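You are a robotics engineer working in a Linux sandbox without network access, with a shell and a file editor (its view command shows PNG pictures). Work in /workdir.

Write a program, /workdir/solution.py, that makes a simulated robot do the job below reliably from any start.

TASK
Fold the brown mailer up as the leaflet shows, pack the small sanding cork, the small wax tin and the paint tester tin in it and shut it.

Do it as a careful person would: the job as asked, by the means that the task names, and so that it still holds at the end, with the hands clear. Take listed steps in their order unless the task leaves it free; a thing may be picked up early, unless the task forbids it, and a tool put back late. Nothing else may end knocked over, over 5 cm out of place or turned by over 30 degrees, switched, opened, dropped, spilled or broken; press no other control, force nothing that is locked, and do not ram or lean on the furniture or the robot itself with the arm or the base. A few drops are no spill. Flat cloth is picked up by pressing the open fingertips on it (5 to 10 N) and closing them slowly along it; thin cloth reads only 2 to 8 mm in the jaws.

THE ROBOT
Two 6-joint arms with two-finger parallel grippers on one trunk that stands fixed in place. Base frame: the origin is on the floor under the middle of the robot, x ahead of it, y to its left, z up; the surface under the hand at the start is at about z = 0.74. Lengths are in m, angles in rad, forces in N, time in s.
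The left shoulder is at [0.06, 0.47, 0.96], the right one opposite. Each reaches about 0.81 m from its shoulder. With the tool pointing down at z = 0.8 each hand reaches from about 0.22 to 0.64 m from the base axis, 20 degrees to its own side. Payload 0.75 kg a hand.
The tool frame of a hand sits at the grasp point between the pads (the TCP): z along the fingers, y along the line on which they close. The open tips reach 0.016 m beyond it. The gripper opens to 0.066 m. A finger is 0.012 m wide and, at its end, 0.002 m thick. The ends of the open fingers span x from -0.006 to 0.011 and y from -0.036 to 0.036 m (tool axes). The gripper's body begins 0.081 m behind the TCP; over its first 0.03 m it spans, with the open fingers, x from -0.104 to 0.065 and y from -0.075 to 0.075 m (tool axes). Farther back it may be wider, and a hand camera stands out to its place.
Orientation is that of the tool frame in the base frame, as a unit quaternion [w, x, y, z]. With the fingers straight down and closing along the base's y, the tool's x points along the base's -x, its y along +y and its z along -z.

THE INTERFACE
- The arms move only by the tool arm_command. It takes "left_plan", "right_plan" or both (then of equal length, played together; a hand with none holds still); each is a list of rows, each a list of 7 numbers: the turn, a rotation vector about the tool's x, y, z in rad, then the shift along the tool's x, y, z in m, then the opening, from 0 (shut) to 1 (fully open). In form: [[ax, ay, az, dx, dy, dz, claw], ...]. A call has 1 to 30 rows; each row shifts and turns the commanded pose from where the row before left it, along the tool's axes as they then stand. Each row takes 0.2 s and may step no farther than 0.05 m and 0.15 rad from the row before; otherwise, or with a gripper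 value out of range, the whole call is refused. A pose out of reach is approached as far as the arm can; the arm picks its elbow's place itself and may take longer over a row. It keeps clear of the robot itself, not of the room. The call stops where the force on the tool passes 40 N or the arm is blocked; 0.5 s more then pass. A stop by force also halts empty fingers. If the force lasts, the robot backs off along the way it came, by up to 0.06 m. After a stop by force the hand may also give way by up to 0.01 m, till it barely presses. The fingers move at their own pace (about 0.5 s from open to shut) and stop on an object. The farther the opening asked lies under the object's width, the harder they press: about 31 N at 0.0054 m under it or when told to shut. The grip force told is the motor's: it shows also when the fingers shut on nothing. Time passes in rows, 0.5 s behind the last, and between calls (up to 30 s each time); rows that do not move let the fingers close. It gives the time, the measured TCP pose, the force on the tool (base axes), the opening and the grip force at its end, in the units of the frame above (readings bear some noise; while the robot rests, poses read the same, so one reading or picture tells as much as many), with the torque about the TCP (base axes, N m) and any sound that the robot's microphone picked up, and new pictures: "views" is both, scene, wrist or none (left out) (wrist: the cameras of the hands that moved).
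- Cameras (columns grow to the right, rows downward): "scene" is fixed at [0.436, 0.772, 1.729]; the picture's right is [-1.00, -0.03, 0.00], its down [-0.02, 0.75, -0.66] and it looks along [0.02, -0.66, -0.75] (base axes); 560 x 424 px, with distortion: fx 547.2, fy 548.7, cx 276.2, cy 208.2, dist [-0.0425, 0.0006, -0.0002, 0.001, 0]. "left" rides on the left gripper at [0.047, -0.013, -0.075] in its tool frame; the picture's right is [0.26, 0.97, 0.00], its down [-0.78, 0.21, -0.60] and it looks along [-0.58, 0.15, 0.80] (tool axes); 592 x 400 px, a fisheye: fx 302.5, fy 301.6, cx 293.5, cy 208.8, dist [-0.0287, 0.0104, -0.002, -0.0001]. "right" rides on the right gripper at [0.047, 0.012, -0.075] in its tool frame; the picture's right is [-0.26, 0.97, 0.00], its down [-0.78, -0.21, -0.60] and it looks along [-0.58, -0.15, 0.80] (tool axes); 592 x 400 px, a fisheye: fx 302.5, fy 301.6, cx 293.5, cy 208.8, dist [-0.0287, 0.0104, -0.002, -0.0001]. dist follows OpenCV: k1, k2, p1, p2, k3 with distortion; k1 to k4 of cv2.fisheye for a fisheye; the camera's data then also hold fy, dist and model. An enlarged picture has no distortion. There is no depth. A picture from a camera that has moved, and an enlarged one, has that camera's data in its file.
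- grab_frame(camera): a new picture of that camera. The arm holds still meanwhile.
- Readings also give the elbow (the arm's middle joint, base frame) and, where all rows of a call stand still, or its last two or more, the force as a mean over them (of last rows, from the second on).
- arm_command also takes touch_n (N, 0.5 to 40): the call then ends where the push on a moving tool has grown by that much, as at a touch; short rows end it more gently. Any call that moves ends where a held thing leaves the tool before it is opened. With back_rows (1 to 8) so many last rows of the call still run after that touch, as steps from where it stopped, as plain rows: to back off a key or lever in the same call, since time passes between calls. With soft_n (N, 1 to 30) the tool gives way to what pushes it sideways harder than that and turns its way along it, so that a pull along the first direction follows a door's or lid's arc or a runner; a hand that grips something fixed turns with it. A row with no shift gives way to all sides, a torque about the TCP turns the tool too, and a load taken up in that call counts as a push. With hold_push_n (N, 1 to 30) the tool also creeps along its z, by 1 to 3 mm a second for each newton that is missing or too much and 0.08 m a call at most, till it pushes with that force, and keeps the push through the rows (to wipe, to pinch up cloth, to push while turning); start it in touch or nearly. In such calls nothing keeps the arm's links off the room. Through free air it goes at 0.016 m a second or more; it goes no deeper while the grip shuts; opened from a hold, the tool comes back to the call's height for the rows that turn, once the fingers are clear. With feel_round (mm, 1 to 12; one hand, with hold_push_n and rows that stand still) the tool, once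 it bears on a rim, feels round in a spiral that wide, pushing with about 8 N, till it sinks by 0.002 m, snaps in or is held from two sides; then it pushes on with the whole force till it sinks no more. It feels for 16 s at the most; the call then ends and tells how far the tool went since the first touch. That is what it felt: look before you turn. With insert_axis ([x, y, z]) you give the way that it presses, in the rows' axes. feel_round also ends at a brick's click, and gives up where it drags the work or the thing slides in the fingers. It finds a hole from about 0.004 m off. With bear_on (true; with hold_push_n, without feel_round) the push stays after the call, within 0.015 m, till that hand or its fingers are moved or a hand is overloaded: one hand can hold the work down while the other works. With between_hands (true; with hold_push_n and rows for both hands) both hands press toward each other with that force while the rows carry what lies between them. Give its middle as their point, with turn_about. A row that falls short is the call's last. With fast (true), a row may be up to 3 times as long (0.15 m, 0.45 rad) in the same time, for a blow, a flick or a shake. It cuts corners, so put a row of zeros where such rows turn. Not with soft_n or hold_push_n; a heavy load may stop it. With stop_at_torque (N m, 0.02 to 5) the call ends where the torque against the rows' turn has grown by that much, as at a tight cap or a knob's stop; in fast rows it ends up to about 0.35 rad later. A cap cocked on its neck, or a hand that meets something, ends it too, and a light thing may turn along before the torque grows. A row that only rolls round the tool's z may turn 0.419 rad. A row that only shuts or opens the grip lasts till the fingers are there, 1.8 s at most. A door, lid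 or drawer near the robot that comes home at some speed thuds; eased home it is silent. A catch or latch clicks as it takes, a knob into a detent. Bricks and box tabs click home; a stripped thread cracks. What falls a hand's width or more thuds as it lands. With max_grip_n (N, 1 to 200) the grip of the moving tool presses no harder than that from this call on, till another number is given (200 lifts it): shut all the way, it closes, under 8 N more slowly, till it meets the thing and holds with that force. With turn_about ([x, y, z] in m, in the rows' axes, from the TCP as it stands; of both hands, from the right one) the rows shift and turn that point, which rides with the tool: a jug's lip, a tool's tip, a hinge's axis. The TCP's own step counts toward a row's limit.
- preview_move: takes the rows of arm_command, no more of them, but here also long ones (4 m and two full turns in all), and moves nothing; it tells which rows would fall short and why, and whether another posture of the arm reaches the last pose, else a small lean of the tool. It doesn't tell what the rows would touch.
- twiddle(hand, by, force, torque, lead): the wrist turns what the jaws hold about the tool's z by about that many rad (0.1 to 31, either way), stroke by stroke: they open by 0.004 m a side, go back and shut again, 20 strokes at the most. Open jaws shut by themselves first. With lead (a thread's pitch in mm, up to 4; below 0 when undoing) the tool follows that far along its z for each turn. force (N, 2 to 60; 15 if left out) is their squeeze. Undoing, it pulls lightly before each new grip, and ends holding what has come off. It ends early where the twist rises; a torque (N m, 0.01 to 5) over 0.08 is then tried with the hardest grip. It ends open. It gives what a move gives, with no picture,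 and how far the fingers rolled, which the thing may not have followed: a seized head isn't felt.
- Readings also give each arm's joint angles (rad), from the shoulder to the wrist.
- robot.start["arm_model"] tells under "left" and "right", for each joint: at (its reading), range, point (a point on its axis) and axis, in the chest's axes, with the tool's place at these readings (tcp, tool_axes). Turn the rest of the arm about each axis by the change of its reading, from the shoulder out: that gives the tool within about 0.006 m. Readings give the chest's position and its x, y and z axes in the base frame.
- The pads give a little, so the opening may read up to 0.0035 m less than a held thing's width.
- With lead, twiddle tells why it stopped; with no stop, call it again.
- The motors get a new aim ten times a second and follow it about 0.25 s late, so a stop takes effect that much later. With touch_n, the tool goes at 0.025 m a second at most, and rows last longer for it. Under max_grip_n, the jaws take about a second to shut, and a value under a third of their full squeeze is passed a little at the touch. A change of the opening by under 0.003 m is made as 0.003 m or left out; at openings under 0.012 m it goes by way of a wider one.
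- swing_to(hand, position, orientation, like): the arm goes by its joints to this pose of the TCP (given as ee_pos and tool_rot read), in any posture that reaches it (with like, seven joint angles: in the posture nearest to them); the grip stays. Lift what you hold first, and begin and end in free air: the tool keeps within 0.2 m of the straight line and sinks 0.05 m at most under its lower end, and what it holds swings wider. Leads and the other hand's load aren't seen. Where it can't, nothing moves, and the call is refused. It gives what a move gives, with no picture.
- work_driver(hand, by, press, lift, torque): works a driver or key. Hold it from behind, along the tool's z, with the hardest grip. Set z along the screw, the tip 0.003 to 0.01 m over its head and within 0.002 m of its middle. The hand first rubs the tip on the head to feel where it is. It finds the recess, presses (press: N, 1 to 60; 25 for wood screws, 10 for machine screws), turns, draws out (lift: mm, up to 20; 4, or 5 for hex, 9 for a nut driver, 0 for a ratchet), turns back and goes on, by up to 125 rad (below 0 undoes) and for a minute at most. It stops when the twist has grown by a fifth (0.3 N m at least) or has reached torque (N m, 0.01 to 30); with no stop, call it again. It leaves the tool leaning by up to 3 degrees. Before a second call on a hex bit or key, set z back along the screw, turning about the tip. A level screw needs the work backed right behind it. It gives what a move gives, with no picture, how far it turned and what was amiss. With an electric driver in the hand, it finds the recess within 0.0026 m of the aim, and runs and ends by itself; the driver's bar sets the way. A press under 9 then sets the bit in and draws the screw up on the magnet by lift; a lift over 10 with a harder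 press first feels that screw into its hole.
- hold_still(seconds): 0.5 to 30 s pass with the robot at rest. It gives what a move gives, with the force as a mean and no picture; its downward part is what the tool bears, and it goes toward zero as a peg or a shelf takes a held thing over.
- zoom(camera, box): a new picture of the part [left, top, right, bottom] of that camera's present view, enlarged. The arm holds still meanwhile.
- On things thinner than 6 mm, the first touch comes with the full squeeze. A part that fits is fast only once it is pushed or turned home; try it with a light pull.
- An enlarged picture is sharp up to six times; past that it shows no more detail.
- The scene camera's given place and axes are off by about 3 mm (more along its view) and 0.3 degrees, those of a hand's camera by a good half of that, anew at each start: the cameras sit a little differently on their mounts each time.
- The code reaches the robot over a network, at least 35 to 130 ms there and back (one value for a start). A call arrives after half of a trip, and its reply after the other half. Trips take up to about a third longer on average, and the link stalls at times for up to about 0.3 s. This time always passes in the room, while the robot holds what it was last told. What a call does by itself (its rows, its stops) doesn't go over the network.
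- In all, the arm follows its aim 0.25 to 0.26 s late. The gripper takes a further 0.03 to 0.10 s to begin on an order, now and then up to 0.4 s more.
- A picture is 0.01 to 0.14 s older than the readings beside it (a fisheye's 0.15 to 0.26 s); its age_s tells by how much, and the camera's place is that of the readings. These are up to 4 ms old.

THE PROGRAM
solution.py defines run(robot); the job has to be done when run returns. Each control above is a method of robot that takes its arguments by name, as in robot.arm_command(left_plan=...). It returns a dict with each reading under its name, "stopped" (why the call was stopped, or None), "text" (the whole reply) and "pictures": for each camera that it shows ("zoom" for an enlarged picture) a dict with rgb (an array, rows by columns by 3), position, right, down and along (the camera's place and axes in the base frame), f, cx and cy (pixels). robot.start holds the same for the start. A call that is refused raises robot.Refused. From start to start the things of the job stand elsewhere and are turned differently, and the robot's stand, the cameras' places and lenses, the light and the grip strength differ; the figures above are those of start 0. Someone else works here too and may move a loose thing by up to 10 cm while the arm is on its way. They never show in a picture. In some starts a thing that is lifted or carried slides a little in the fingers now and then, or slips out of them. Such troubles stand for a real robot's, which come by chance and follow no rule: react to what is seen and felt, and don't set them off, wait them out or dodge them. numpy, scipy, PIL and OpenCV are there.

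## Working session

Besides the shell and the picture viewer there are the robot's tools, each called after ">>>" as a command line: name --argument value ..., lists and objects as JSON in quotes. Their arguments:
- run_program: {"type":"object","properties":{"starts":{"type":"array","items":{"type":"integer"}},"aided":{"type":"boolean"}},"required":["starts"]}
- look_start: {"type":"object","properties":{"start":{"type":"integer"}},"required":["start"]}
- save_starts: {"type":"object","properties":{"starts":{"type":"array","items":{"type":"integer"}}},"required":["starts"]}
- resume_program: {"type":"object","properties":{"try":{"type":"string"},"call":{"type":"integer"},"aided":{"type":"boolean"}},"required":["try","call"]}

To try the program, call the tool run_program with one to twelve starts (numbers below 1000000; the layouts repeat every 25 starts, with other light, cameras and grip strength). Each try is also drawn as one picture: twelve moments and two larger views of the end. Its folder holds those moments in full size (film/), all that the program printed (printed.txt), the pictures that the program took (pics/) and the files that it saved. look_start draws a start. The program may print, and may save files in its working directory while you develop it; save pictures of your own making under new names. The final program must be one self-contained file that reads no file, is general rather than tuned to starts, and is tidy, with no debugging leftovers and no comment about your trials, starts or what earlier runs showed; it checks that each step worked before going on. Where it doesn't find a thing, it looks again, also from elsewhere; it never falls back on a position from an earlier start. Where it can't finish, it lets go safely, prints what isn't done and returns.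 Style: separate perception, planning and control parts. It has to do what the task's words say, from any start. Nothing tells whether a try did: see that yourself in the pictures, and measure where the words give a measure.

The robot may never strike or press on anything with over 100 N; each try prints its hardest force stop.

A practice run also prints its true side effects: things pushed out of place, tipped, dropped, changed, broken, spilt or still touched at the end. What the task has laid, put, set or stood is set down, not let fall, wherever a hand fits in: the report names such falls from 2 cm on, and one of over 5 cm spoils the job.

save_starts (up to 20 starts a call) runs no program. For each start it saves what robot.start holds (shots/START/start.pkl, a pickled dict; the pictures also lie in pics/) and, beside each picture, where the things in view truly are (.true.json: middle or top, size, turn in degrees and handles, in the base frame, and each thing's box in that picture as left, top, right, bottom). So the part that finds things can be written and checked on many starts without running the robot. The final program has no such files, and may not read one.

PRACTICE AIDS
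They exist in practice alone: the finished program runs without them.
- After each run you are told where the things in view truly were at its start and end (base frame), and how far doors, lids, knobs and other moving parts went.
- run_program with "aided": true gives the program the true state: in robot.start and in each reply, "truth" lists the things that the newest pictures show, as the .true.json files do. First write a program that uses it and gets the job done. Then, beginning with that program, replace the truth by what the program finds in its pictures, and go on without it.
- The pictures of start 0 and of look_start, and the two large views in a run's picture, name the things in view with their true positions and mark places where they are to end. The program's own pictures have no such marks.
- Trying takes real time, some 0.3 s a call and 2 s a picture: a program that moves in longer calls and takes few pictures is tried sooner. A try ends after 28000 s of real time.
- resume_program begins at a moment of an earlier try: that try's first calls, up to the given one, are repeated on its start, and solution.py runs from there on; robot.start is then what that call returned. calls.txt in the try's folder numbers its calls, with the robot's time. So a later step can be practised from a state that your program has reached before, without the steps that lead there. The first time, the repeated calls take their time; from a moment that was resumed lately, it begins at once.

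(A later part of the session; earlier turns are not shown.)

View /workdir/runs/071_start208/film.png

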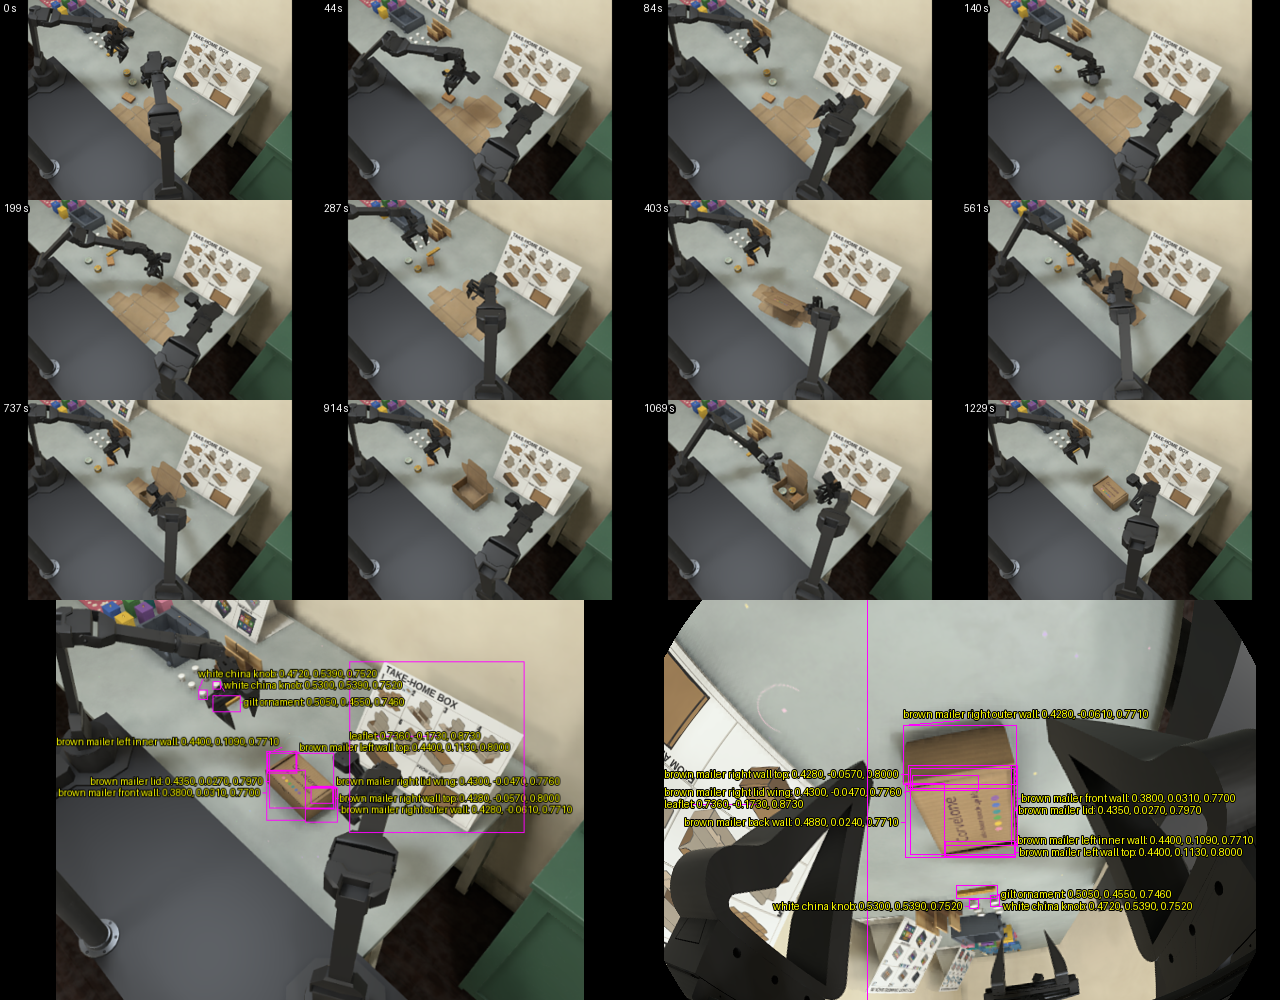

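```bash
cd /workdir; ls runs/071_start201/pics | tail -24; ls runs/071_start208/pics | tail -24; cat tools/grid.py; cat src/c_percept.py
```

```text
699_zoom.json
699_zoom.png
709_right.json
709_right.png
710_zoom.json
710_zoom.png
716_left.json
716_left.png
717_right.json
717_right.png
718_zoom.json
718_zoom.png
725_left.json
725_left.png
726_zoom.json
726_zoom.png
729_left.json
729_left.png
730_zoom.json
730_zoom.png
733_left.json
733_left.png
734_zoom.json
734_zoom.png
715_zoom.json
715_zoom.png
721_left.json
721_left.png
722_zoom.json
722_zoom.png
734_left.json
734_left.png
735_zoom.json
735_zoom.png
745_left.json
745_left.png
746_zoom.json
746_zoom.png
758_left.json
758_left.png
759_zoom.json
759_zoom.png
776_left.json
776_left.png
777_right.json
777_right.png
778_zoom.json
778_zoom.png
import sys
from PIL import Image, ImageDraw
out=sys.argv[1]; cols=int(sys.argv[2]); sc=float(sys.argv[3]); fs=sys.argv[4:]
ims=[Image.open(f).convert('RGB') for f in fs]
ims=[im.resize((int(im.width*sc),int(im.height*sc)),Image.LANCZOS) for im in ims]
w=max(i.width for i in ims); h=max(i.height for i in ims)
M=Image.new('RGB',(w*cols,h*((len(ims)+cols-1)//cols)))
for i,(im,f) in enumerate(zip(ims,fs)):
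    ImageDraw.Draw(im).text((3,3),f.split('/')[-1][:-4],fill=(255,0,0))
    M.paste(im,((i%cols)*w,(i//cols)*h))
M.save(out)
# ======================================================================================
# Perception
# ======================================================================================


class View:
    """A picture with its camera, whose `frame` has the columns right, down, along and position.

    `white` is the table's colour in that camera. `arms` holds, for each side, the spheres that covered
    that arm. A hand's camera has its `side` and the arm's joint readings `q`.
    """

    def __init__(self, picture, frame=None, white=None, arms=None, side=None, q=None):
        self.arms, self.side, self.q = arms, side, q
        self.rgb = np.asarray(picture["rgb"])
        self.white = white if white is not None else table_colour(self.rgb)
        self.focal = np.array([picture["f"], picture.get("fy", picture["f"])])
        self.centre = np.array([picture["cx"], picture["cy"]])
        self.model, self.dist = picture.get("model"), picture.get("dist")
        self.frame = frame if frame is not None else self.reported_frame(picture)

    @staticmethod
    def reported_frame(picture):
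        R = Rotation.from_matrix(np.stack([picture[k] for k in ("right", "down", "along")], 1)).as_matrix()
        return pose(R, 1000 * np.asarray(picture["position"]))

    def project(self, points, frame=None):
        x, y, z = np.moveaxis(apply(inverse(self.frame if frame is None else frame), points), -1, 0)
        if self.model == "fisheye":
            r = np.hypot(x, y) + 1e-9
            angle = np.minimum(np.arctan2(r, z), 1.6)
            scale = angle * np.polyval([*self.dist[::-1], 1], angle**2) / r
            x, y = x * scale, y * scale
        else:
            x, y = x / np.maximum(z, 1), y / np.maximum(z, 1)
            if self.dist is not None:
                k1, k2, p1, p2, k3 = self.dist
                r2 = np.minimum(x * x + y * y, 2)
                gain = 1 + k1 * r2 + k2 * r2**2 + k3 * r2**3
                x, y = (x * gain + 2 * p1 * x * y + p2 * (r2 + 2 * x * x),
                        y * gain + p1 * (r2 + 2 * y * y) + 2 * p2 * x * y)
        return np.stack([x, y], -1) * self.focal + self.centre

    def shows(self, pixels, margin=3):
        return np.all((pixels > margin) & (pixels < np.array(self.rgb.shape[1::-1]) - 1 - margin), axis=-1)

    def behind_robot(self, points):
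        eye, (stand_x, _, stand_z) = self.frame[:3, 3], apply(*STAND)
        under_stand = eye[0] + (points[..., 0] - eye[0]) * (stand_z - eye[2]) / (points[..., 2] - eye[2]) < stand_x
        centres, radii = np.vstack(list(self.arms.values())) - eye, np.tile(ARM_RADII, 2)
        along = unit(points - eye) @ centres.T
        between = (along > radii + 10) & (along < np.linalg.norm(points - eye, axis=-1)[..., None])
        return np.any(between & ((centres**2).sum(1) - along**2 < radii**2), axis=-1) | (under_stand & (points[..., 2] < stand_z))

    @cached_property
    def colours(self):
        return cv2.GaussianBlur((self.rgb * (self.white.mean() / self.white)).astype(np.float32), (0, 0), 0.6)

    @cached_property
    def lit(self):
        """0 on the robot and on what else is dark, 1 elsewhere."""
        dark = cv2.morphologyEx((self.colours[..., 0] < 70).astype(np.uint8), cv2.MORPH_OPEN, np.ones((9, 9)))
        return 1.0 - cv2.dilate(dark, np.ones((5, 5)))

    @cached_property
    def hues(self):
        """The logarithms of red over blue and of red over green."""
        logs = np.log(cv2.GaussianBlur(self.colours, (0, 0), 0.8) + 8)
        return logs[..., 0] - logs[..., 2], logs[..., 0] - logs[..., 1]

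    @cached_property
    def cardness(self):
        """1 on what has the colour of the card, -1 on what is pale, and 0 in the dark."""
        pale = self.colours[..., 0] > 0.55 * np.percentile(self.colours[::4, ::4, 0], 80)
        return np.clip((self.hues[0] - 0.19) / 0.08, -1.0 * pale, 1) * self.lit

    @cached_property
    def contrasts(self):
        """Brownness and brightness, each as a share of that of the brightest card nearby."""
        red, _, blue = np.moveaxis(self.colours, -1, 0)
        light = cv2.GaussianBlur(cv2.dilate(red, np.ones((15, 15))), (0, 0), 5) + 20
        return (red - blue) / (0.3 * light), red / light


def table_colour(rgb):
    """The table is the least brown of the large, bright things in view."""
    colours = cv2.blur(rgb, (5, 5))[::4, ::4].reshape(-1, 3) + 1.0
    colours = colours[colours[:, 0] > 0.6 * np.percentile(colours[:, 0], 90)]
    brown = np.log(colours[:, 0] / colours[:, 2])
    return np.median(colours[brown < np.percentile(brown, 10) + 0.12], axis=0)


def sample(image, pixels):
    return map_coordinates(image, [pixels[..., 1], pixels[..., 0]], order=1, cval=0.0)


# ---- the mailer's edges in a picture


def _rims():
    """Points all round each panel as it lies flat: the panel's number, the place, the way out, and whether it is a crease."""
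    rims = []
    for number, panel in enumerate(PANELS.values()):
        sense = np.sign(cv2.contourArea(panel.polygon.astype(np.float32), True))
        corners = np.c_[panel.polygon, np.full(len(panel.polygon), CARD / 2)]
        for i, (a, b) in enumerate(zip(corners, np.roll(corners, -1, axis=0))):
            count = int(np.linalg.norm(b - a) / 4.5)
            rims += [(number, a + (k + 0.5) / count * (b - a), sense * np.cross(unit(b - a), EZ), i in panel.creased)
                     for k in range(count)]
    return [np.array(column) for column in zip(*rims)]


RIM_PANEL, RIM_PLACE, RIM_OUT, RIM_CREASED = _rims()
PANEL_BOUNDS = [ConvexHull(panel.polygon).equations for panel in PANELS.values()]


class Edges:
    """The rim points that a camera should see as edges. `placements` has a row of panel poses for each case.

    Only the panels in `hiding`, as they stand in the first case, are taken to hide or back an edge.
    """

    def __init__(self, view, camera, placements, rims=slice(None), hiding=range(len(PANELS))):
        case, rim = (grid.ravel() for grid in np.meshgrid(np.arange(len(placements)), np.arange(len(RIM_PANEL))[rims]))
        T, eye = placements[case, RIM_PANEL[rim]], camera[:3, 3]
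        middle = np.einsum("nij,nj->ni", T[:, :3, :3], RIM_PLACE[rim]) + T[:, :3, 3]
        out, up = np.einsum("nij,nj->ni", T[:, :3, :3], RIM_OUT[rim]), T[:, :3, 2]
        sight = unit(eye - middle)
        facing, facing_cut = (sight * up).sum(1), (sight * out).sum(1)
        face = np.sign(facing)
        points = middle + CARD / 2 * face[:, None] * up
        pixels = view.project(points, camera)
        across = unit(view.project(points + 0.1 * np.cross(out, up), camera) - pixels) @ [[0, 1], [-1, 0]]
        across *= np.sign(((view.project(points + 0.1 * out, camera) - pixels) * across).sum(1))[:, None]
        cut = ((view.project(2 * middle - points, camera) - pixels) * across).sum(1).clip(0) * ~RIM_CREASED[rim]
        near, far = (np.min([ray_hits(placements[0, k], PANEL_BOUNDS[k], eye, middle + beyond * out) for k in hiding], axis=0)
                     for beyond in (1.5, 4.5))
        backed = np.isfinite(np.minimum(near, far))
        seen = view.shows(pixels) & (near > 0.999) & (sample(view.lit, pixels) > 0.9) & (np.abs(facing) > -0.15 * facing_cut)
        seen &= ~RIM_CREASED[rim] | (~backed & (facing < -0.15))
        seen[seen] = ~view.behind_robot(apply(view.frame @ inverse(camera), points[seen]))
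        self.view = view
        self.case, self.rim, self.pixels, self.across, self.cut, self.backed = (
            column[seen] for column in (case, rim, pixels, across, cut, backed))
        self.length = np.hypot(facing, facing_cut)[seen]
        self.plain = ~self.backed | (self.cut > 1)  # the others show only where the light falls differently
        self.flat = RIM_PLACE[self.rim] + CARD / 2 * face[seen, None] * EZ

    def response(self, shifts):
        """For each edge and each shift across it, how much the picture looks like the end of a face there.

        The card's brown ends there, and where the cut is turned toward the camera, it shows as a dark line.
        """
        brownness, brightness = self.view.contrasts

        def drop(image, beyond):
            inside, outside = (sample(image, self.pixels[:, None] + (shifts + beyond + d)[..., None] * self.across[:, None])
                               for d in (-1.3, 1.3))
            return inside - outside

        step = drop(brownness, 0)
        line = drop(brightness, 0) - drop(brightness, self.cut[:, None])
        return np.where(self.backed[:, None], np.abs(step), step) + line

    def find(self, reach):
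        """How far across each edge the picture has it, within `reach` pixels, and whether it has it at all."""
        shifts = np.linspace(-reach, reach, 49)
        response = self.response(shifts)
        best = (response * (1 - 0.02 * np.abs(shifts).clip(3, 25))).argmax(1)
        strong = response[np.arange(len(best)), best] > np.where(self.backed, 0.15, 0.25)
        return shifts[best], strong & (np.abs(shifts[best]) < reach)

    def moved(self, camera, placements):
        """How far across themselves the edges move when the camera and the panels stand like this."""
        T = placements[RIM_PANEL[self.rim]]
        points = np.einsum("nij,nj->ni", T[:, :3, :3], self.flat) + T[:, :3, 3]
        return ((self.view.project(points, camera) - self.pixels) * self.across).sum(1)


def ray_hits(placement, bounds, eye, points):
    """At which multiple of the way from the eye to each point a panel is met; infinite where it is not."""
    eye, points = apply(inverse(placement), eye), apply(inverse(placement), points)
    share = (CARD / 2 - eye[2]) / (points[:, 2] - eye[2] + 1e-9)
    met = eye[:2] + share[:, None] * (points - eye)[:, :2]
    return np.where((share > 0) & np.all(met @ bounds[:, :2].T + bounds[:, 2] < 0, axis=1), share, np.inf)


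def settle(views, stage, x, spreads, reaches):
    """Adjusts the numbers `x`, believed to lie within `spreads` of zero, till the edges lie on those in the views.

    `stage(x)` gives a camera pose and the panels' poses for each view.
    """
    x = np.array(x, float) / spreads
    for reach in reaches:
        edges = [Edges(view, camera, placements[None]) for view, (camera, placements) in zip(views, stage(x * spreads))]
        shifts, found = (np.concatenate(column) for column in zip(*(e.find(reach) for e in edges)))
        slopes = np.array([np.concatenate([e.moved(*setting) for e, setting in zip(edges, stage((x + dx) * spreads))])
                           for dx in 1e-3 * np.eye(len(x))]).T / 1e-3
        change = np.zeros(len(x))
        for scale in np.array([1, 0.5, 0.3, 0.2, 0.2]) * reach:
            weighted = slopes.T * found / (1 + ((shifts - slopes @ change) / scale) ** 2) / max(1.5, reach / 2) ** 2
            change = np.linalg.solve(weighted @ slopes + np.eye(len(x)), weighted @ shifts - x)
        x += change
    return x * spreads


def agreement(views, cameras, mailer):
    """For each panel, how many edge points should be seen in the views, and how many of them are."""
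    counts = np.zeros((2, len(PANELS)))
    for view, camera in zip(views, cameras):
        edges = Edges(view, camera, mailer.placements()[None])
        found = edges.find(2.5)[1]
        for count, which in zip(counts, (found | edges.plain, found)):
            np.add.at(count, RIM_PANEL[edges.rim[which]], 1)
    return counts


# ---- finding the mailer


ALL_PLACES = np.mgrid[180:640:23, -420:260:23, -180:180:12].reshape(3, -1).T


def rough_frame(views, mailer, anywhere):
    """The frame in which the mailer best covers what looks like card: near where it is thought to be, or anywhere."""
    T = Mailer(np.eye(4), mailer.folds).placements()[RIM_PANEL]
    thought = place_of(mailer.frame)

    def card_at(places, every, beyond):
        points = np.einsum("nij,nj->ni", T[:, :3, :3], RIM_PLACE + beyond * RIM_OUT) + T[:, :3, 3]
        (x, y, yaw), (u, v, z) = np.moveaxis(places[..., None], -2, 0), points[::every].T
        world = np.stack([x + u * cosd(yaw) - v * sind(yaw), y + u * sind(yaw) + v * cosd(yaw), TABLE_Z + z + 0 * x], -1)
        return np.array([sample(view.cardness, view.project(world)) for view in views])

    def cover(places, every, slack):
        inside, outside = card_at(places, every, -slack), card_at(places, every, slack)
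        scores = np.minimum(inside, 2 * inside) + 3 * inside.clip(0) * (-outside).clip(0)
        return scores.mean((0, -1)) - np.abs(wrap(places[..., 2] - thought[2])) / 9000

    places = thought[None]
    if anywhere:
        places = np.vstack([places, ALL_PLACES[np.argsort(-cover(ALL_PLACES, 17, 14))[:20]]])
    for step in (12, 12, 6, 6, 3, 3, 1.5):
        around = places[:, None] + step * np.array(list(product((0, -1, 1), (0, -1, 1), (0, -0.4, 0.4))))
        scores = cover(around, 5, max(step * 0.7, 3))
        places = around[np.arange(len(places)), scores.argmax(1)]
    return on_table(*places[scores.max(1).argmax()])


def search_fold(views, mailer, name):
    """The angle of a crease at which the panels that it carries show the most edges."""
    carried = [k for k, other in enumerate(PANELS) if hangs_on(other, name)]
    others = [k for k in range(len(PANELS)) if k not in carried]
    rims = np.flatnonzero(np.isin(RIM_PANEL, carried) & ~RIM_CREASED)
    angles = np.arange(-24, 92 if name == "lid" else 140, 1.0 if len(carried) > 3 else 2.0)
    placements = np.array([mailer.folded({name: angle}).placements() for angle in angles])
    every = 1 + len(rims) // 90
    scores = -np.abs(angles - mailer.folds[name]) / 15
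    for view in views:
        edges = Edges(view, view.frame, placements, rims[::every], others)
        taken = Edges(view, view.frame, placements[:1], ~np.isin(RIM_PANEL, carried) & ~RIM_CREASED, others).pixels
        new = cdist(edges.pixels, taken).min(1, initial=9) > 4
        strength = edges.response(np.arange(-2.0, 3.0)).max(1) / np.where(edges.backed, 0.12, 0.25)
        evidence = np.clip(strength - 1, np.where(edges.plain, -1, -0.2), np.where(new, 1, 0.2))
        scores += every * np.bincount(edges.case, evidence * edges.length, len(angles))
    return angles[scores.argmax()] if scores.max() > 4 else mailer.folds[name]


class Fit(NamedTuple):
    """A mailer, and for each panel how many of its edge points should be seen and how many are."""

    mailer: Mailer
    due: np.ndarray
    seen: np.ndarray

    def score(self):
        return (2 * self.seen - self.due).sum()


def refine_mailer(views, mailer, loose):
    """The best fit near the mailer that is given."""
    folds = [12.0 if name in loose else 4.0 if name in mailer.free_folds() else 0.001 for name in PANELS]
    spreads = np.r_[10, 10, 0.7, 0.01, 0.01, 0.1, folds, np.tile(np.repeat([0.4, 0.002], 3), len(views))]

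    def unpack(x):
        place, folds, errors = np.split(x, [6, 6 + len(PANELS)])
        return (mailer.at(mailer.frame @ nudge(place)).folded({name: mailer.folds[name] + d for name, d in zip(PANELS, folds)}),
                [view.frame @ nudge(error) for view, error in zip(views, errors.reshape(-1, 6))])

    def stage(x):
        fitted, cameras = unpack(x)
        return zip(cameras, [fitted.placements()] * len(views))

    fitted, cameras = unpack(settle(views, stage, 0 * spreads, spreads, (10, 6, 4, 3)))
    return Fit(fitted, *agreement(views, cameras, fitted))


def improved(views, fit, loose, doubtful):
    """Tries other angles for the creases in `doubtful`, and for those whose panels are not seen where they should be."""
    untried = USUAL_FOLDS
    for number, name in enumerate(PANELS):
        if name in fit.mailer.free_folds() and (name in doubtful or fit.due[number] - 1.6 * fit.seen[number] > 3):
            for folds in [{name: search_fold(views, fit.mailer, name)}] + [folds for folds in untried if name in folds]:
                if fit.mailer.differs(folds) > 2:
                    fit = max(fit, refine_mailer(views, fit.mailer.folded(folds), [*loose, *folds]), key=Fit.score)
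            untried = [folds for folds in untried if name not in folds]
    return fit


def fit_mailer(views, expected, loose):
    """The mailer as the views show it, or None.

    The creases named in `loose` may be far from what is expected; the first of them has to be in sight.
    """
    for anywhere in (False, True):
        fit = refine_mailer(views, expected.at(rough_frame(views, expected, anywhere)), loose)
        mailer, due, seen = improved(views, improved(views, fit, loose, loose), loose, ())
        in_doubt = any(seen[[hangs_on(other, name) for other in PANELS]].sum() < 8 for name in loose[:1])
        if seen.sum() > max(0.7 * due.sum(), 60) and not in_doubt:
            return mailer.at(on_table(*place_of(mailer.frame))).folded({"lid": min(mailer.folds["lid"], 90)})
    return None


# ---- calibration


def sight_blank(view, frame):
    """The camera pose, in the frame of the flat blank, from which it looks as in this view; or None."""
    blank, camera = Mailer(np.eye(4)), inverse(frame) @ view.frame
    rims = np.flatnonzero(~RIM_CREASED)[::3]
    inside, outside = (RIM_PLACE[rims] + d * RIM_OUT[rims] for d in (-5, 5))

    def cover(camera):
        return (sample(view.cardness, view.project(inside, camera)) - sample(view.cardness, view.project(outside, camera))).sum()

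    if view.side is None:
        camera = inverse(rough_frame([view], Mailer(frame), False)) @ view.frame
    else:
        camera = max((camera @ nudge([0, 0, 0, *turns]) for turns in product(np.arange(-4, 5) * 0.04, repeat=3)), key=cover)
    spreads = np.repeat([15.0, 0.06], 3)
    camera = camera @ nudge(settle([view], lambda x: [(camera @ nudge(x), blank.placements())], np.zeros(6), spreads,
                                   (24, 24, 16, 10, 6, 4, 3)))
    due, seen = agreement([view], [camera], blank).sum(1)
    return camera if seen > max(0.65 * due, 80) else None


def find_blank(views):
    """The frame of the flat blank, as well as uncalibrated cameras tell it; or None."""
    for view in sorted(views, key=lambda view: view.side is not None):
        frame = rough_frame([view], Mailer(BENCH), True)
        if sight_blank(view, frame) is not None:
            return frame
    return None


class Calibration(NamedTuple):
    arms: dict
    scene: np.ndarray

    def camera(self, side, q):
        return self.scene if side is None else self.arms[side].tool(q) @ self.arms[side].mount


class Calibrator:
    """Works out how the arms and cameras truly stand from views of the flat blank."""

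    ARM_SPREADS = np.array([[1.5, 1.5, 3, 0.003, 0.003, 0.003],  # the camera on the hand
                            [0.004, 0.008, 0.006, 0.05, 0.05, 0.05],  # the joints
                            [7, 4, 1, 0.005, 0.005, 0.015]])  # the base
    SCENE_SPREADS = np.array([3, 3, 6, 0.006, 0.006, 0.006])
    BLANK_SPREADS = np.array([30, 30, 0.01, 1e-4, 1e-4, 0.2])
    SIGHTING_NOISE = np.repeat([0.2, 0.001], 3)

    def __init__(self, reported):
        self.reported, self.frames, self.sightings = reported, [], []

    def _calibration(self, x):
        arms = {}
        for (side, arm), (mount, offsets, base) in zip(self.reported.arms.items(), x[:36].reshape(2, 3, 6)):
            at_shoulder = pose(p=shoulder(side))
            arms[side] = Linkage(side, arm.mount @ nudge(mount), offsets, at_shoulder @ nudge(base) @ inverse(at_shoulder))
        return Calibration(arms, self.reported.scene @ nudge(x[36:42]))

    def _add(self, view, frame):
        camera, flat = sight_blank(view, frame), Mailer(np.eye(4)).placements()
        if camera is not None:
            edges = Edges(view, camera, flat[None])
            slopes = np.array([edges.moved(camera @ nudge(dx), flat) for dx in 1e-4 * np.eye(6)])[:, edges.find(2.5)[1]] / 1e-4
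            weight = np.linalg.cholesky(np.linalg.inv(np.linalg.inv(slopes @ slopes.T) + np.diag(self.SIGHTING_NOISE**2))).T
            self.sightings.append((view.side, view.q, len(self.frames) - 1, inverse(camera), weight))

    def refined(self, views, frame):
        """The calibration that fits these views, with the blank at about `frame`, and all earlier ones."""
        self.frames.append(frame)
        for view in views:
            self._add(view, frame)
        spreads = np.concatenate([*self.ARM_SPREADS] * 2 + [self.SCENE_SPREADS] + [self.BLANK_SPREADS] * len(self.frames))

        def misfits(x):
            calibration = self._calibration(x)
            blanks = [inverse(frame @ nudge(error)) for frame, error in zip(self.frames, x[42:].reshape(-1, 6))]
            return np.array([weight @ as_nudge(seen @ blanks[k] @ calibration.camera(side, q))
                             for side, q, k, seen, weight in self.sightings]).reshape(-1, 6)

        x, trust = 0 * spreads, 1.0
        for tolerance in (30, 10, 6, 6):
            x = least_squares(lambda x: np.r_[x / spreads, (trust * misfits(x)).ravel()], x, x_scale=spreads, max_nfev=6).x
            trust = 1 / np.hypot(1, np.linalg.norm(misfits(x), axis=1, keepdims=True) / tolerance)
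        return self._calibration(x)


# ---- finding the things


def table_grid(low, high, step, height):
    x, y = np.mgrid[low[0]:high[0]:step, low[1]:high[1]:step]
    return np.stack([x, y, np.full(x.shape, TABLE_Z + height)], -1)


def edge_field(images, least, blur):
    """Two maps that tell which way edges run; they fade where the slope is under `least`."""
    dx, dy = np.gradient(np.asarray(images, np.float32), axis=(1, 2))
    xx, xy, yy = (cv2.GaussianBlur(term.sum(0), (0, 0), blur) for term in (dx * dx, dx * dy, dy * dy))
    return np.array([xx - yy, 2 * xy]) / (xx + yy + least**2)


def pixels_per_mm(view, points):
    to_eye = view.frame[:3, 3] - points
    return view.focal[0] * to_eye[..., 2] / (to_eye**2).sum(-1)


def match_top(thing, view, grid, yaws, least_slope):
    """The place on a grid at which a thing's top fits the view best; and how well its outline and its colour do."""
    pixels, step = view.project(grid), grid[1, 0, 0] - grid[0, 0, 0]
    usable = view.shows(pixels) & (pixels_per_mm(view, grid) > 0.27) & (np.hypot(grid[..., 0], grid[..., 1]) < 800)
    brown, red = (sample(hue, pixels) for hue in view.hues)
    colour = usable.astype(np.float32)
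    for value, (low, high) in ((brown, thing.brownness), (red - 0.35 * brown, thing.redness)):
        colour *= (low < value) & (value < high)
    channels = [np.log(sample(channel, pixels) + 30) for channel in np.moveaxis(view.colours, -1, 0)]
    edges = edge_field(channels, least_slope * step, 0.8) * usable
    across = np.arange(-(44 // step), 44 // step + 1) * step
    x, y = np.meshgrid(across, across, indexing="ij")
    matches = []
    for yaw in [0] if thing.is_round else yaws:
        beyond = np.hypot(x, y) - thing.radius if thing.is_round else np.maximum(
            np.abs(x * cosd(yaw) + y * sind(yaw)) - thing.length / 2, np.abs(y * cosd(yaw) - x * sind(yaw)) - thing.width / 2)
        top = np.clip(0.5 - beyond / step / 2, 0, 1)
        rim = edge_field([top], 2.0, 0.1)
        outline = sum(cv2.filter2D(e, -1, r) for e, r in zip(edges, rim)) / np.hypot(*rim).sum()
        filling = cv2.filter2D(colour, -1, top / top.sum())
        best = np.unravel_index((outline * (0.3 + filling)).argmax(), outline.shape)
        matches.append((on_table(*grid[best][:2], yaw), outline[best], filling[best]))
    return max(matches, key=lambda match: match[1] * (0.3 + match[2]))


def find_thing(thing, view):
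    """Where a thing seems to lie, or None; and whether it is seen well enough to be sure."""
    grid = table_grid((190, -450), (720, 680), 2.0, thing.height + 1)
    rough = place_of(match_top(thing, view, grid, range(0, 180, 10), 0.04)[0])
    grid = table_grid(rough[:2] - 50, rough[:2] + 50, 0.8, thing.height + 1)
    place, outline, filling = match_top(thing, view, grid, rough[2] + np.arange(-8, 9, 2), 0.05)
    if outline > 0.55 and filling > 0.35:
        return place, pixels_per_mm(view, place[:3, 3]) > 0.45
    return place if outline > 0.38 and filling > 0.45 else None, False


def bare_spots(view, spots):
    """Those of the spots round which nothing is seen to lie on the table."""
    around = table_grid((-48, -48), (49, 49), 4.0, -TABLE_Z)
    bare = []
    for spot in spots:
        points = apply(spot, around)
        pixels = view.project(points)
        slope = np.hypot(*np.gradient(np.log(sample(view.colours[..., 2], pixels) + 30)))
        seen = view.shows(pixels, 12) & ~view.behind_robot(points) & (np.linalg.norm(around, axis=-1) < 50)
        if np.sum((slope > 0.2) & (cv2.erode(seen.astype(np.uint8), np.ones((5, 5))) > 0)) < 8:
            bare.append(spot)
    return bare
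```

```bash
cd /workdir; R=runs/071_start201/pics; python3 tools/grid.py view/a.png 3 0.8 $R/716_left.png $R/717_right.png $R/718_zoom.png $R/725_left.png $R/729_left.png $R/726_zoom.png $R/733_left.png $R/730_zoom.png $R/734_zoom.png
```

```text
(no output)
```

View /workdir/view/a.png

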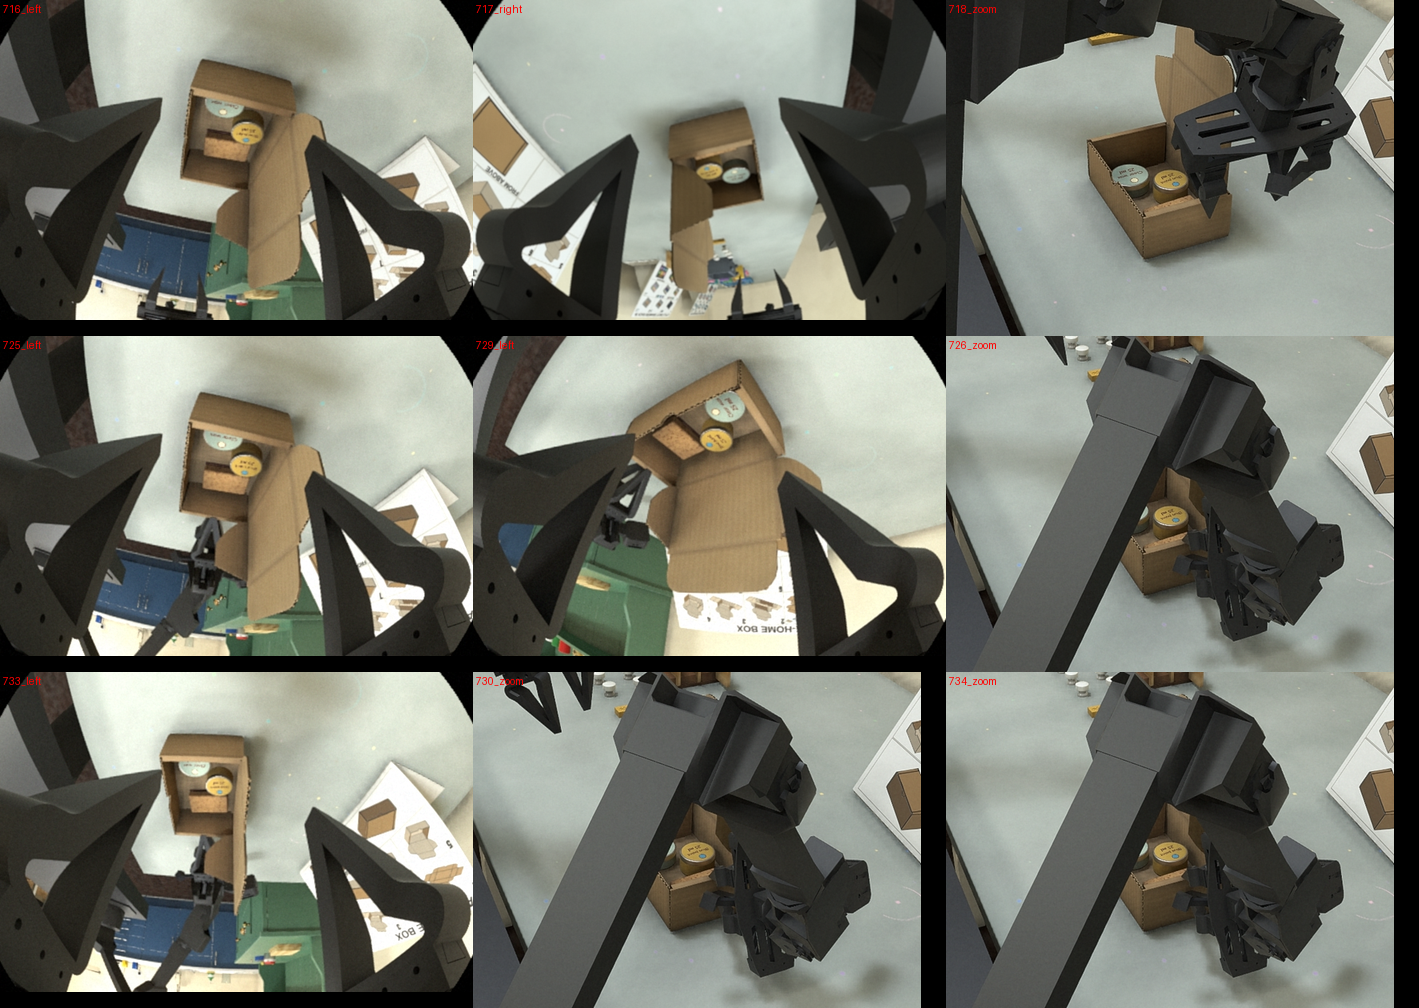

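```bash
cd /workdir; cat src/a_geom.py src/e_control.py; cat runs/071_start201/pics/725_left.json; cat runs/071_start201/pics/726_zoom.json
```

```text
"""Folds the brown mailer as its leaflet shows, packs the cork and the two tins in it, and shuts it.

The file has five parts: geometry and a model of the mailer; perception, which fits that model to the
pictures; planning, which makes the hands' strokes; control, which makes the soft arms follow them;
and the job, which looks after each step whether it has worked and repeats it if not.
"""

import re
from functools import cached_property
from itertools import product
from typing import NamedTuple

import cv2
import numpy as np
from scipy.ndimage import map_coordinates
from scipy.optimize import least_squares
from scipy.spatial import ConvexHull
from scipy.spatial.distance import cdist
from scipy.spatial.transform import Rotation

# ======================================================================================
# Geometry and kinematics. Lengths are in mm, joint angles in rad, other angles in degrees.
# ======================================================================================

LEFT, RIGHT = 1, -1
SIDES = (LEFT, RIGHT)
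NAME = {LEFT: "left", RIGHT: "right"}
TABLE_Z = 740.0
EX, EY, EZ = np.eye(3)

UPPER_ARM = np.array([59.55, 0.0, 300.0])
FOREARM, HAND_LENGTH = 300.0, 199.8
JOINT_LOW = np.array([-3.0, -1.78, 0.45, -3.0, 0.1, -3.02])  # elbow and wrist keep to one side of straight
JOINT_HIGH = np.array([3.0, 1.19, 2.95, 3.0, 2.15, 3.02])
TIP = np.array([3.0, 0.0, 16.0])  # middle of the shut fingertips in the tool frame
FULL_OPENING = 66.0


def unit(v):
    v = np.asarray(v, float)
    return v / (np.linalg.norm(v, axis=-1, keepdims=True) + 1e-12)


def sind(a):
    return np.sin(np.radians(a))


def cosd(a):
    return np.cos(np.radians(a))


def wrap(a):
    return (a + 180.0) % 360.0 - 180.0


def heading(v):
    return np.degrees(np.arctan2(v[1], v[0]))


def turn(axis, degrees):
    return cv2.Rodrigues(np.radians(degrees) * unit(axis))[0]


def rotvec(R):
    return Rotation.from_matrix(R).as_rotvec()


def pose(R=None, p=(0, 0, 0)):
    T = np.eye(4)
    if R is not None:
        T[:3, :3] = R
    T[:3, 3] = p
    return T


def inverse(T):
    return pose(T[:3, :3].T, -T[:3, :3].T @ T[:3, 3])


def apply(T, points):
    return np.asarray(points, float) @ T[:3, :3].T + T[:3, 3]


def turn_about(point, axis, degrees):
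    R = turn(axis, degrees)
    return pose(R, point - R @ point)


def shifted(T, by):
    return pose(p=by) @ T


def nudge(x):
    """The pose for a small shift (mm) and turn (rad), given as six numbers."""
    return pose(cv2.Rodrigues(np.array(x[3:6], float))[0], x[:3])


def as_nudge(T):
    return np.r_[T[:3, 3], rotvec(T[:3, :3])]


def on_table(x, y, yaw):
    return pose(turn(EZ, yaw), (x, y, TABLE_Z))


def place_of(frame):
    return np.array([*frame[:2, 3], heading(frame[:3, 0])])


def blend(A, B, s):
    """The pose a share s of the way from A to B; the fingertips go straight."""
    R = A[:3, :3] @ cv2.Rodrigues(s * rotvec(A[:3, :3].T @ B[:3, :3]))[0]
    return pose(R, (1 - s) * apply(A, TIP) + s * apply(B, TIP) - R @ TIP)


def _rz(a):
    c, s = np.cos(a), np.sin(a)
    return np.array([[c, -s, 0], [s, c, 0], [0, 0, 1.0]])


def _ry(a):
    c, s = np.cos(a), np.sin(a)
    return np.array([[c, 0, s], [0, 1.0, 0], [-s, 0, c]])


def shoulder(side):
    return np.array([60.0, 470.0 * side, 960.0])


def _links(side, q):
    """Joint axes, a point on each, and the tool pose. Both arms use the right arm's joint signs here."""
    upper = _rz(q[0]) @ _ry(q[1])
    fore = upper @ _ry(q[2]) @ _rz(q[3])
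    R = fore @ _ry(q[4]) @ _rz(q[5])
    elbow = shoulder(side) + upper @ UPPER_ARM
    wrist = elbow + FOREARM * fore[:, 2]
    axes = np.array([EZ, upper[:, 1], upper[:, 1], fore[:, 2], fore[:, 1], R[:, 2]])
    points = np.array([shoulder(side), shoulder(side), elbow, wrist, wrist, wrist])
    return axes, points, pose(R, wrist + HAND_LENGTH * R[:, 2])


def forward(side, q):
    return _links(side, q)[2]


def jacobian(side, q, point=TIP):
    """Shift of a point of the tool (first three rows) and turn of the tool, for each joint."""
    axes, points, T = _links(side, q)
    return np.hstack([np.cross(axes, apply(T, point) - points), axes]).T


def arm_angles(side, T):
    """Joint angles for a tool pose, heedless of their limits. For a pose beyond its reach the arm is stretched out."""
    w = T[:3, 3] - HAND_LENGTH * T[:3, 2] - shoulder(side)
    upper, kink = np.linalg.norm(UPPER_ARM), np.arctan2(UPPER_ARM[0], UPPER_ARM[2])
    bend = np.arccos(np.clip((w @ w - upper**2 - FOREARM**2) / (2 * upper * FOREARM), -1, 1))
    lean = np.arctan2(np.hypot(w[0], w[1]), w[2]) - np.arctan2(FOREARM * np.sin(bend), upper + FOREARM * np.cos(bend))
    waist = np.arctan2(w[1], w[0])
    M = (_rz(waist) @ _ry(lean + bend)).T @ T[:3, :3]
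    q = np.array([waist, lean - kink, bend + kink, np.arctan2(M[1, 2], M[0, 2]),
                  np.arccos(np.clip(M[2, 2], -1, 1)), np.arctan2(M[2, 1], -M[2, 0])])
    usual = side * np.array([0, 0, 0, -0.2, 0, 0.09])
    return usual + (q - usual + np.pi) % (2 * np.pi) - np.pi


def solve_arm(side, T, margin=0.0):
    """Joint angles for a tool pose; None if it is out of reach or within `margin` of a limit."""
    q = arm_angles(side, T)
    return q if np.all(q > JOINT_LOW + margin) and np.all(q < JOINT_HIGH - margin) else None


class Linkage(NamedTuple):
    """An arm as it truly is: its camera's pose on the hand, the errors of its joint readings, and that of its base."""

    side: int
    mount: np.ndarray
    offsets: np.ndarray = np.zeros(6)
    base: np.ndarray = np.eye(4)

    def tool(self, q):
        return self.base @ forward(self.side, q + self.offsets)

    def joints(self, T):
        """The readings for a tool pose. At the edge of its reach, the hand leans a little about its fingertips."""
        low, high = JOINT_LOW + (-self.offsets).clip(0), JOINT_HIGH - self.offsets.clip(0)
        q = arm_angles(self.side, inverse(self.base) @ T) - self.offsets
        if np.all(q >= low) and np.all(q <= high):
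            return q
        tips = pose(p=TIP)
        fit = least_squares(lambda q: as_nudge(inverse(T @ tips) @ self.tool(q) @ tips) * np.repeat([1, 10], 3),
                            q.clip(low + 1e-3, high - 1e-3), bounds=(low, high))
        if np.linalg.norm(fit.fun) > 2.5:
            raise Trouble(f"the {NAME[self.side]} hand cannot reach {np.round(T[:3, 3])}")
        return fit.x


class Step(NamedTuple):
    """A waypoint of a hand: its pose, its opening, and the force (N) that its fingertips exert."""

    pose: np.ndarray
    opening: float
    push: np.ndarray = np.zeros(3)

    def placed(self, frame):
        return Step(frame @ self.pose, self.opening, frame[:3, :3] @ self.push)

    def mirrored(self, side):
        """A step planned for the left hand, as the hand on `side` makes it."""
        S = np.diag([1.0, side, 1.0, 1.0])
        return Step(S @ self.pose @ S, self.opening, S[:3, :3] @ self.push)

    def moved(self, by):
        return Step(shifted(self.pose, by), self.opening)

    def pushing(self, push):
        return Step(self.pose, self.opening, np.asarray(push, float))

    def opened(self, opening):
        return Step(self.pose, opening, self.push)

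    @property
    def lowest(self):
        """The lowest corner of the fingertips."""
        ys = self.opening / 2 + np.array([0.0, 2.0])
        corners = apply(self.pose, [(x, y, TIP[2]) for x in (-2.5, 8.5) for y in (*ys, *-ys)])
        return corners[corners[:, 2].argmin()]

    def placed_like(self, other):
        """The same bearing, with the fingertips where the other step has them."""
        return self.moved(apply(other.pose, TIP) - apply(self.pose, TIP))

    def resting_at(self, level):
        return self.moved((level - self.lowest[2]) * EZ)

    def toward(self, other, s):
        return Step(blend(self.pose, other.pose, s), (1 - s) * self.opening + s * other.opening,
                    (1 - s) * self.push + s * other.push)


class Trouble(Exception):
    """A step could not be done."""


# ======================================================================================
# Control
# ======================================================================================


class Servo:
    """How far a command must lead the soft, sticky joints. A Kalman filter refines it in free air.

    The state: the error of the reckoned command pose, then for each joint a factor on its friction,
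    a factor on its sag, and a drifting remainder.
    """

    FRICTION = np.array([2.0, 1.3, 3.0, 2.0, 4.0, 2.0]) / 1000
    FRICTION_PER_LEVER = np.array([0.0, 2.75, 1.3, 3.0, 3.0, 0.0]) / 1e5
    SAG_PER_LEVER = np.array([0.0, 4.35, 2.4, 8.0, 8.0, 0.0]) / 1e5
    STIFFNESS = np.array([70.0, 300.0, 250.0, 20.0, 100.0, 10.0]) * 1000  # N mm per rad
    NOISE = np.repeat([0.7, 0.004], 3)
    DRIFT = np.repeat([0.0, 0.0, 0.0, 0.0004], 6)

    def __init__(self, side, q):
        self.side = side
        self.factors = np.repeat([1.0, 1.0, 0.0], 6)
        self.covariance = np.diag(np.repeat([0.0, 0.2, 0.2, 0.001], 6) ** 2)
        self.restart(q)

    def restart(self, q):
        """Takes the pose at `q` as a rough guess of the robot's present command."""
        self.aim, self.sense, self.strain = q, np.zeros(6), np.zeros(6)
        self.command = forward(self.side, q)
        self.anchor = self.command[:3, 3]
        self.covariance[:6], self.covariance[:, :6] = 0.0, 0.0
        self.covariance[:6, :6] = np.diag(np.repeat([6.0, 0.025], 3) ** 2)

    def _lead_terms(self):
        lever = jacobian(self.side, self.aim, [0, 0, -130])[2]
        friction = self.sense * (self.FRICTION + self.FRICTION_PER_LEVER * np.abs(lever))
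        return np.hstack([np.diag(friction), np.diag(self.SAG_PER_LEVER * lever), np.eye(6)])

    def command_for(self, aim, push):
        strain = jacobian(self.side, aim)[:3].T @ push / self.STIFFNESS
        self.sense = np.clip(self.sense + (aim - self.aim + 0.15 * (strain - self.strain)) / 0.0006, -1, 1)
        self.aim, self.strain = aim, strain
        return forward(self.side, aim + self._lead_terms() @ self.factors + strain)

    def learn(self, q):
        """Takes in where the joints came to rest after a move through free air."""
        J = jacobian(self.side, q)
        spread = np.eye(6)
        spread[:3, 3:] = np.cross(np.eye(3), apply(self.command, TIP) - self.anchor).T
        H = np.hstack([spread, -J @ self._lead_terms()])
        P = self.covariance + np.diag(self.DRIFT**2)
        S = H @ P @ H.T + np.diag(self.NOISE**2)
        surprise = J @ (q - self.aim)
        if surprise @ np.linalg.solve(S, surprise) > 60:
            self.covariance = P + np.diag((3 * self.DRIFT) ** 2)
            return
        gain = np.linalg.solve(S, H @ P).T
        change = gain @ surprise
        self.covariance = P - gain @ S @ gain.T
        self.factors += change[6:]
        self.command = shifted(nudge(change) @ shifted(self.command, -self.anchor), self.anchor)


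class Arm:
    """One arm: its readings, its calibration and the step that it was last sent to."""

    def __init__(self, side, reply):
        self.side = side
        self.read(reply)
        self.linkage = Linkage(side, inverse(forward(side, self.q)) @ View.reported_frame(reply["pictures"][NAME[side]]))
        self.servo = Servo(side, self.q)
        self.opening, self.push = self.width, np.zeros(3)

    def read(self, reply):
        name, s = NAME[self.side], -self.side
        q = np.array(reply[name + "_joint angles"])[[0, 1, 3, 4, 5, 6]] * [s, 1, 1, s, 1, s]
        missing = 1000 * np.array(reply[name + "_ee_pos"]) - forward(self.side, q)[:3, 3]
        self.q = q + np.linalg.pinv(jacobian(self.side, q, np.zeros(3))[:3]) @ missing
        self.width = 1000 * reply[name + "_width"]

    @property
    def pose(self):
        return self.linkage.tool(self.q)

    @property
    def goal(self):
        return Step(self.linkage.tool(self.servo.aim), self.opening, self.push)

    @property
    def spheres(self):
        return arm_spheres(self.linkage, self.q, self.width)

    @property
    def miss(self):
        """From where the fingertips were sent to where they are."""
        return apply(self.pose, TIP) - apply(self.goal.pose, TIP)

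    def command_for(self, step):
        self.opening, self.push = step.opening, step.push
        return self.servo.command_for(self.linkage.joints(step.pose), step.push)

    def row_to(self, command):
        change = inverse(self.servo.command) @ command
        self.servo.command = command
        claw = np.clip(self.opening / FULL_OPENING, 0, 1)
        return [float(x) for x in (*rotvec(change[:3, :3]), *change[:3, 3] / 1000, claw)]

    def stopped(self):
        """A stop leaves the arm at rest where it is, under a command that has to be guessed anew."""
        self.servo.restart(self.q)
        self.servo.command = self.servo.command_for(self.q, np.zeros(3))
        self.push = np.zeros(3)


def rows_between(A, B, speed, turn_speed=0.13):
    way = np.linalg.norm(apply(B, TIP) - apply(A, TIP))
    angle = np.linalg.norm(rotvec(A[:3, :3].T @ B[:3, :3]))
    return max(1, int(np.ceil(max(way / speed, angle / turn_speed))))


class Rig:
    """Moves the hands along true poses, given in the base frame."""

    def __init__(self, robot):
        self.robot = robot
        self.arms = {side: Arm(side, robot.start) for side in SIDES}
        self.clicks = 0
        self.scene = View(robot.start["pictures"]["scene"])
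        self.whites = {}
        self.calibration = Calibration({side: arm.linkage for side, arm in self.arms.items()}, self.scene.frame)

    def calibrate(self, calibration):
        self.calibration, self.scene.frame = calibration, calibration.scene
        for side, arm in self.arms.items():
            arm.linkage = calibration.arms[side]

    def move(self, side, steps, speed=12.0, free=False, carrying=False):
        self.follow({side: steps}, speed, free, carrying)

    def follow(self, paths, speed=12.0, free=False, carrying=False):
        """Takes each hand in `paths` straight from step to step, all in time; `speed` is in mm a row.

        `free` says that the hands touch nothing at the end.
        """
        dense = {side: [self.arms[side].goal] for side in paths}
        for steps in zip(*paths.values()):
            legs = [(dense[side][-1], step) for side, step in zip(paths, steps)]
            rows = max(rows_between(a.pose, b.pose, speed) for a, b in legs)
            for side, (a, b) in zip(paths, legs):
                dense[side] += [a.toward(b, (i + 1) / rows) for i in range(rows)]
        self._play({side: steps[1:] for side, steps in dense.items()}, free, carrying)

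    def travel(self, side, step, blocks, carrying=False):
        """Takes a hand through free air to its step, round the `blocks` and the other arm."""
        arm, other = self.arms[side], self.arms[-side]
        if np.allclose(step.pose, arm.goal.pose, atol=1e-3) and step.opening == arm.opening:
            return
        room = Room(arm.linkage, max(step.opening, arm.width), blocks, other.spheres)
        way = room.way(arm.servo.aim, arm.linkage.joints(step.pose))
        self._play({side: [Step(arm.linkage.tool(q), step.opening) for q in way[1:]]}, True, carrying)

    def wait(self, seconds):
        self._read(self.robot.hold_still(seconds=seconds))

    def hand_view(self, side):
        return self._view(self.robot.grab_frame(camera=NAME[side])["pictures"][NAME[side]], side, self.arms[side].q)

    def scene_view(self, point, radius):
        """The scene camera's view, enlarged to show what lies within `radius` of a point."""
        scene = self.scene
        half = radius * scene.focal / np.linalg.norm(point - scene.frame[:3, 3]) * [1, 0.75]
        corners = np.clip(scene.project(point) + [-half, half], 0, scene.rgb.shape[1::-1])
        reply = self.robot.zoom(camera="scene", box=[int(c) for c in corners.ravel()])
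        return self._view(reply["pictures"]["zoom"], None, None)

    def _view(self, picture, side, q):
        spheres = {arm.side: arm.spheres for arm in self.arms.values()}
        view = View(picture, self.calibration.camera(side, q), self.whites.get(side), spheres, side, q)
        self.whites[side] = view.white
        return view

    def _play(self, paths, free, carrying):
        arms = [self.arms[side] for side in paths]
        for arm in arms:
            for step in paths[arm.side]:
                arm.linkage.joints(step.pose)
        plans, step_of_row = {arm.side: [] for arm in arms}, []
        for number, steps in enumerate(zip(*paths.values())):
            aims = [arm.servo.aim for arm in arms]
            legs = [(arm.servo.command, arm.command_for(step)) for arm, step in zip(arms, steps)]
            swing = np.abs(np.subtract(aims, [arm.servo.aim for arm in arms])).max()
            rows = max(1 + int(swing / 0.25), *(rows_between(A, B, 45.0, 0.148) for A, B in legs))
            step_of_row += [number] * rows
            for arm, (A, B) in zip(arms, legs):
                plans[arm.side] += [arm.row_to(blend(A, B, (i + 1) / rows)) for i in range(rows)]
        for first in range(0, len(step_of_row), 30):
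            reply = self.robot.arm_command(**{NAME[side] + "_plan": plan[first:first + 30] for side, plan in plans.items()})
            self._read(reply)
            why = reply["stopped"] or (re.search("from this posture|out of reach", reply["text"]) and "the arm could not follow")
            if why:
                rest = {side: [arm.goal] * (step_of_row[-1] + 1) for side, arm in self.arms.items()} | paths
                for arm in self.arms.values():
                    arm.stopped()
                # Card that slides through loose jaws is reported as a lost load, too.
                if "left the tool" not in why or carrying:
                    raise Trouble(why)
                reached = step_of_row[first + int(re.search(r"row (\d+)", why)[1]) - 1]
                return self._play({side: steps[reached:] for side, steps in rest.items()}, False, carrying)
        if free:
            for arm in arms:
                arm.servo.learn(arm.q)

    def _read(self, reply):
        self.clicks += str(reply.get("heard")).count("click")
        for arm in self.arms.values():
            arm.read(reply)


{"position": [0.3876, 0.2721, 0.9938], "right": [0.9631, 0.2599, -0.0706], "down": [0.1912, -0.4752, 0.8589], "along": [0.1896, -0.8407, -0.5073], "f": 302.5, "cx": 293.5, "cy": 208.8, "fy": 301.6, "dist": [-0.0287, 0.0104, -0.002, -0.0001], "model": "fisheye", "age_s": 0.237}{"position": [0.068, -0.7525, 1.3782], "right": [0.9188, -0.3947, 0.0], "down": [-0.2074, -0.4828, -0.8509], "along": [0.3358, 0.7818, -0.5254], "f": 1066.1, "cx": 252.4, "cy": 168.1, "age_s": 0.046}
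```

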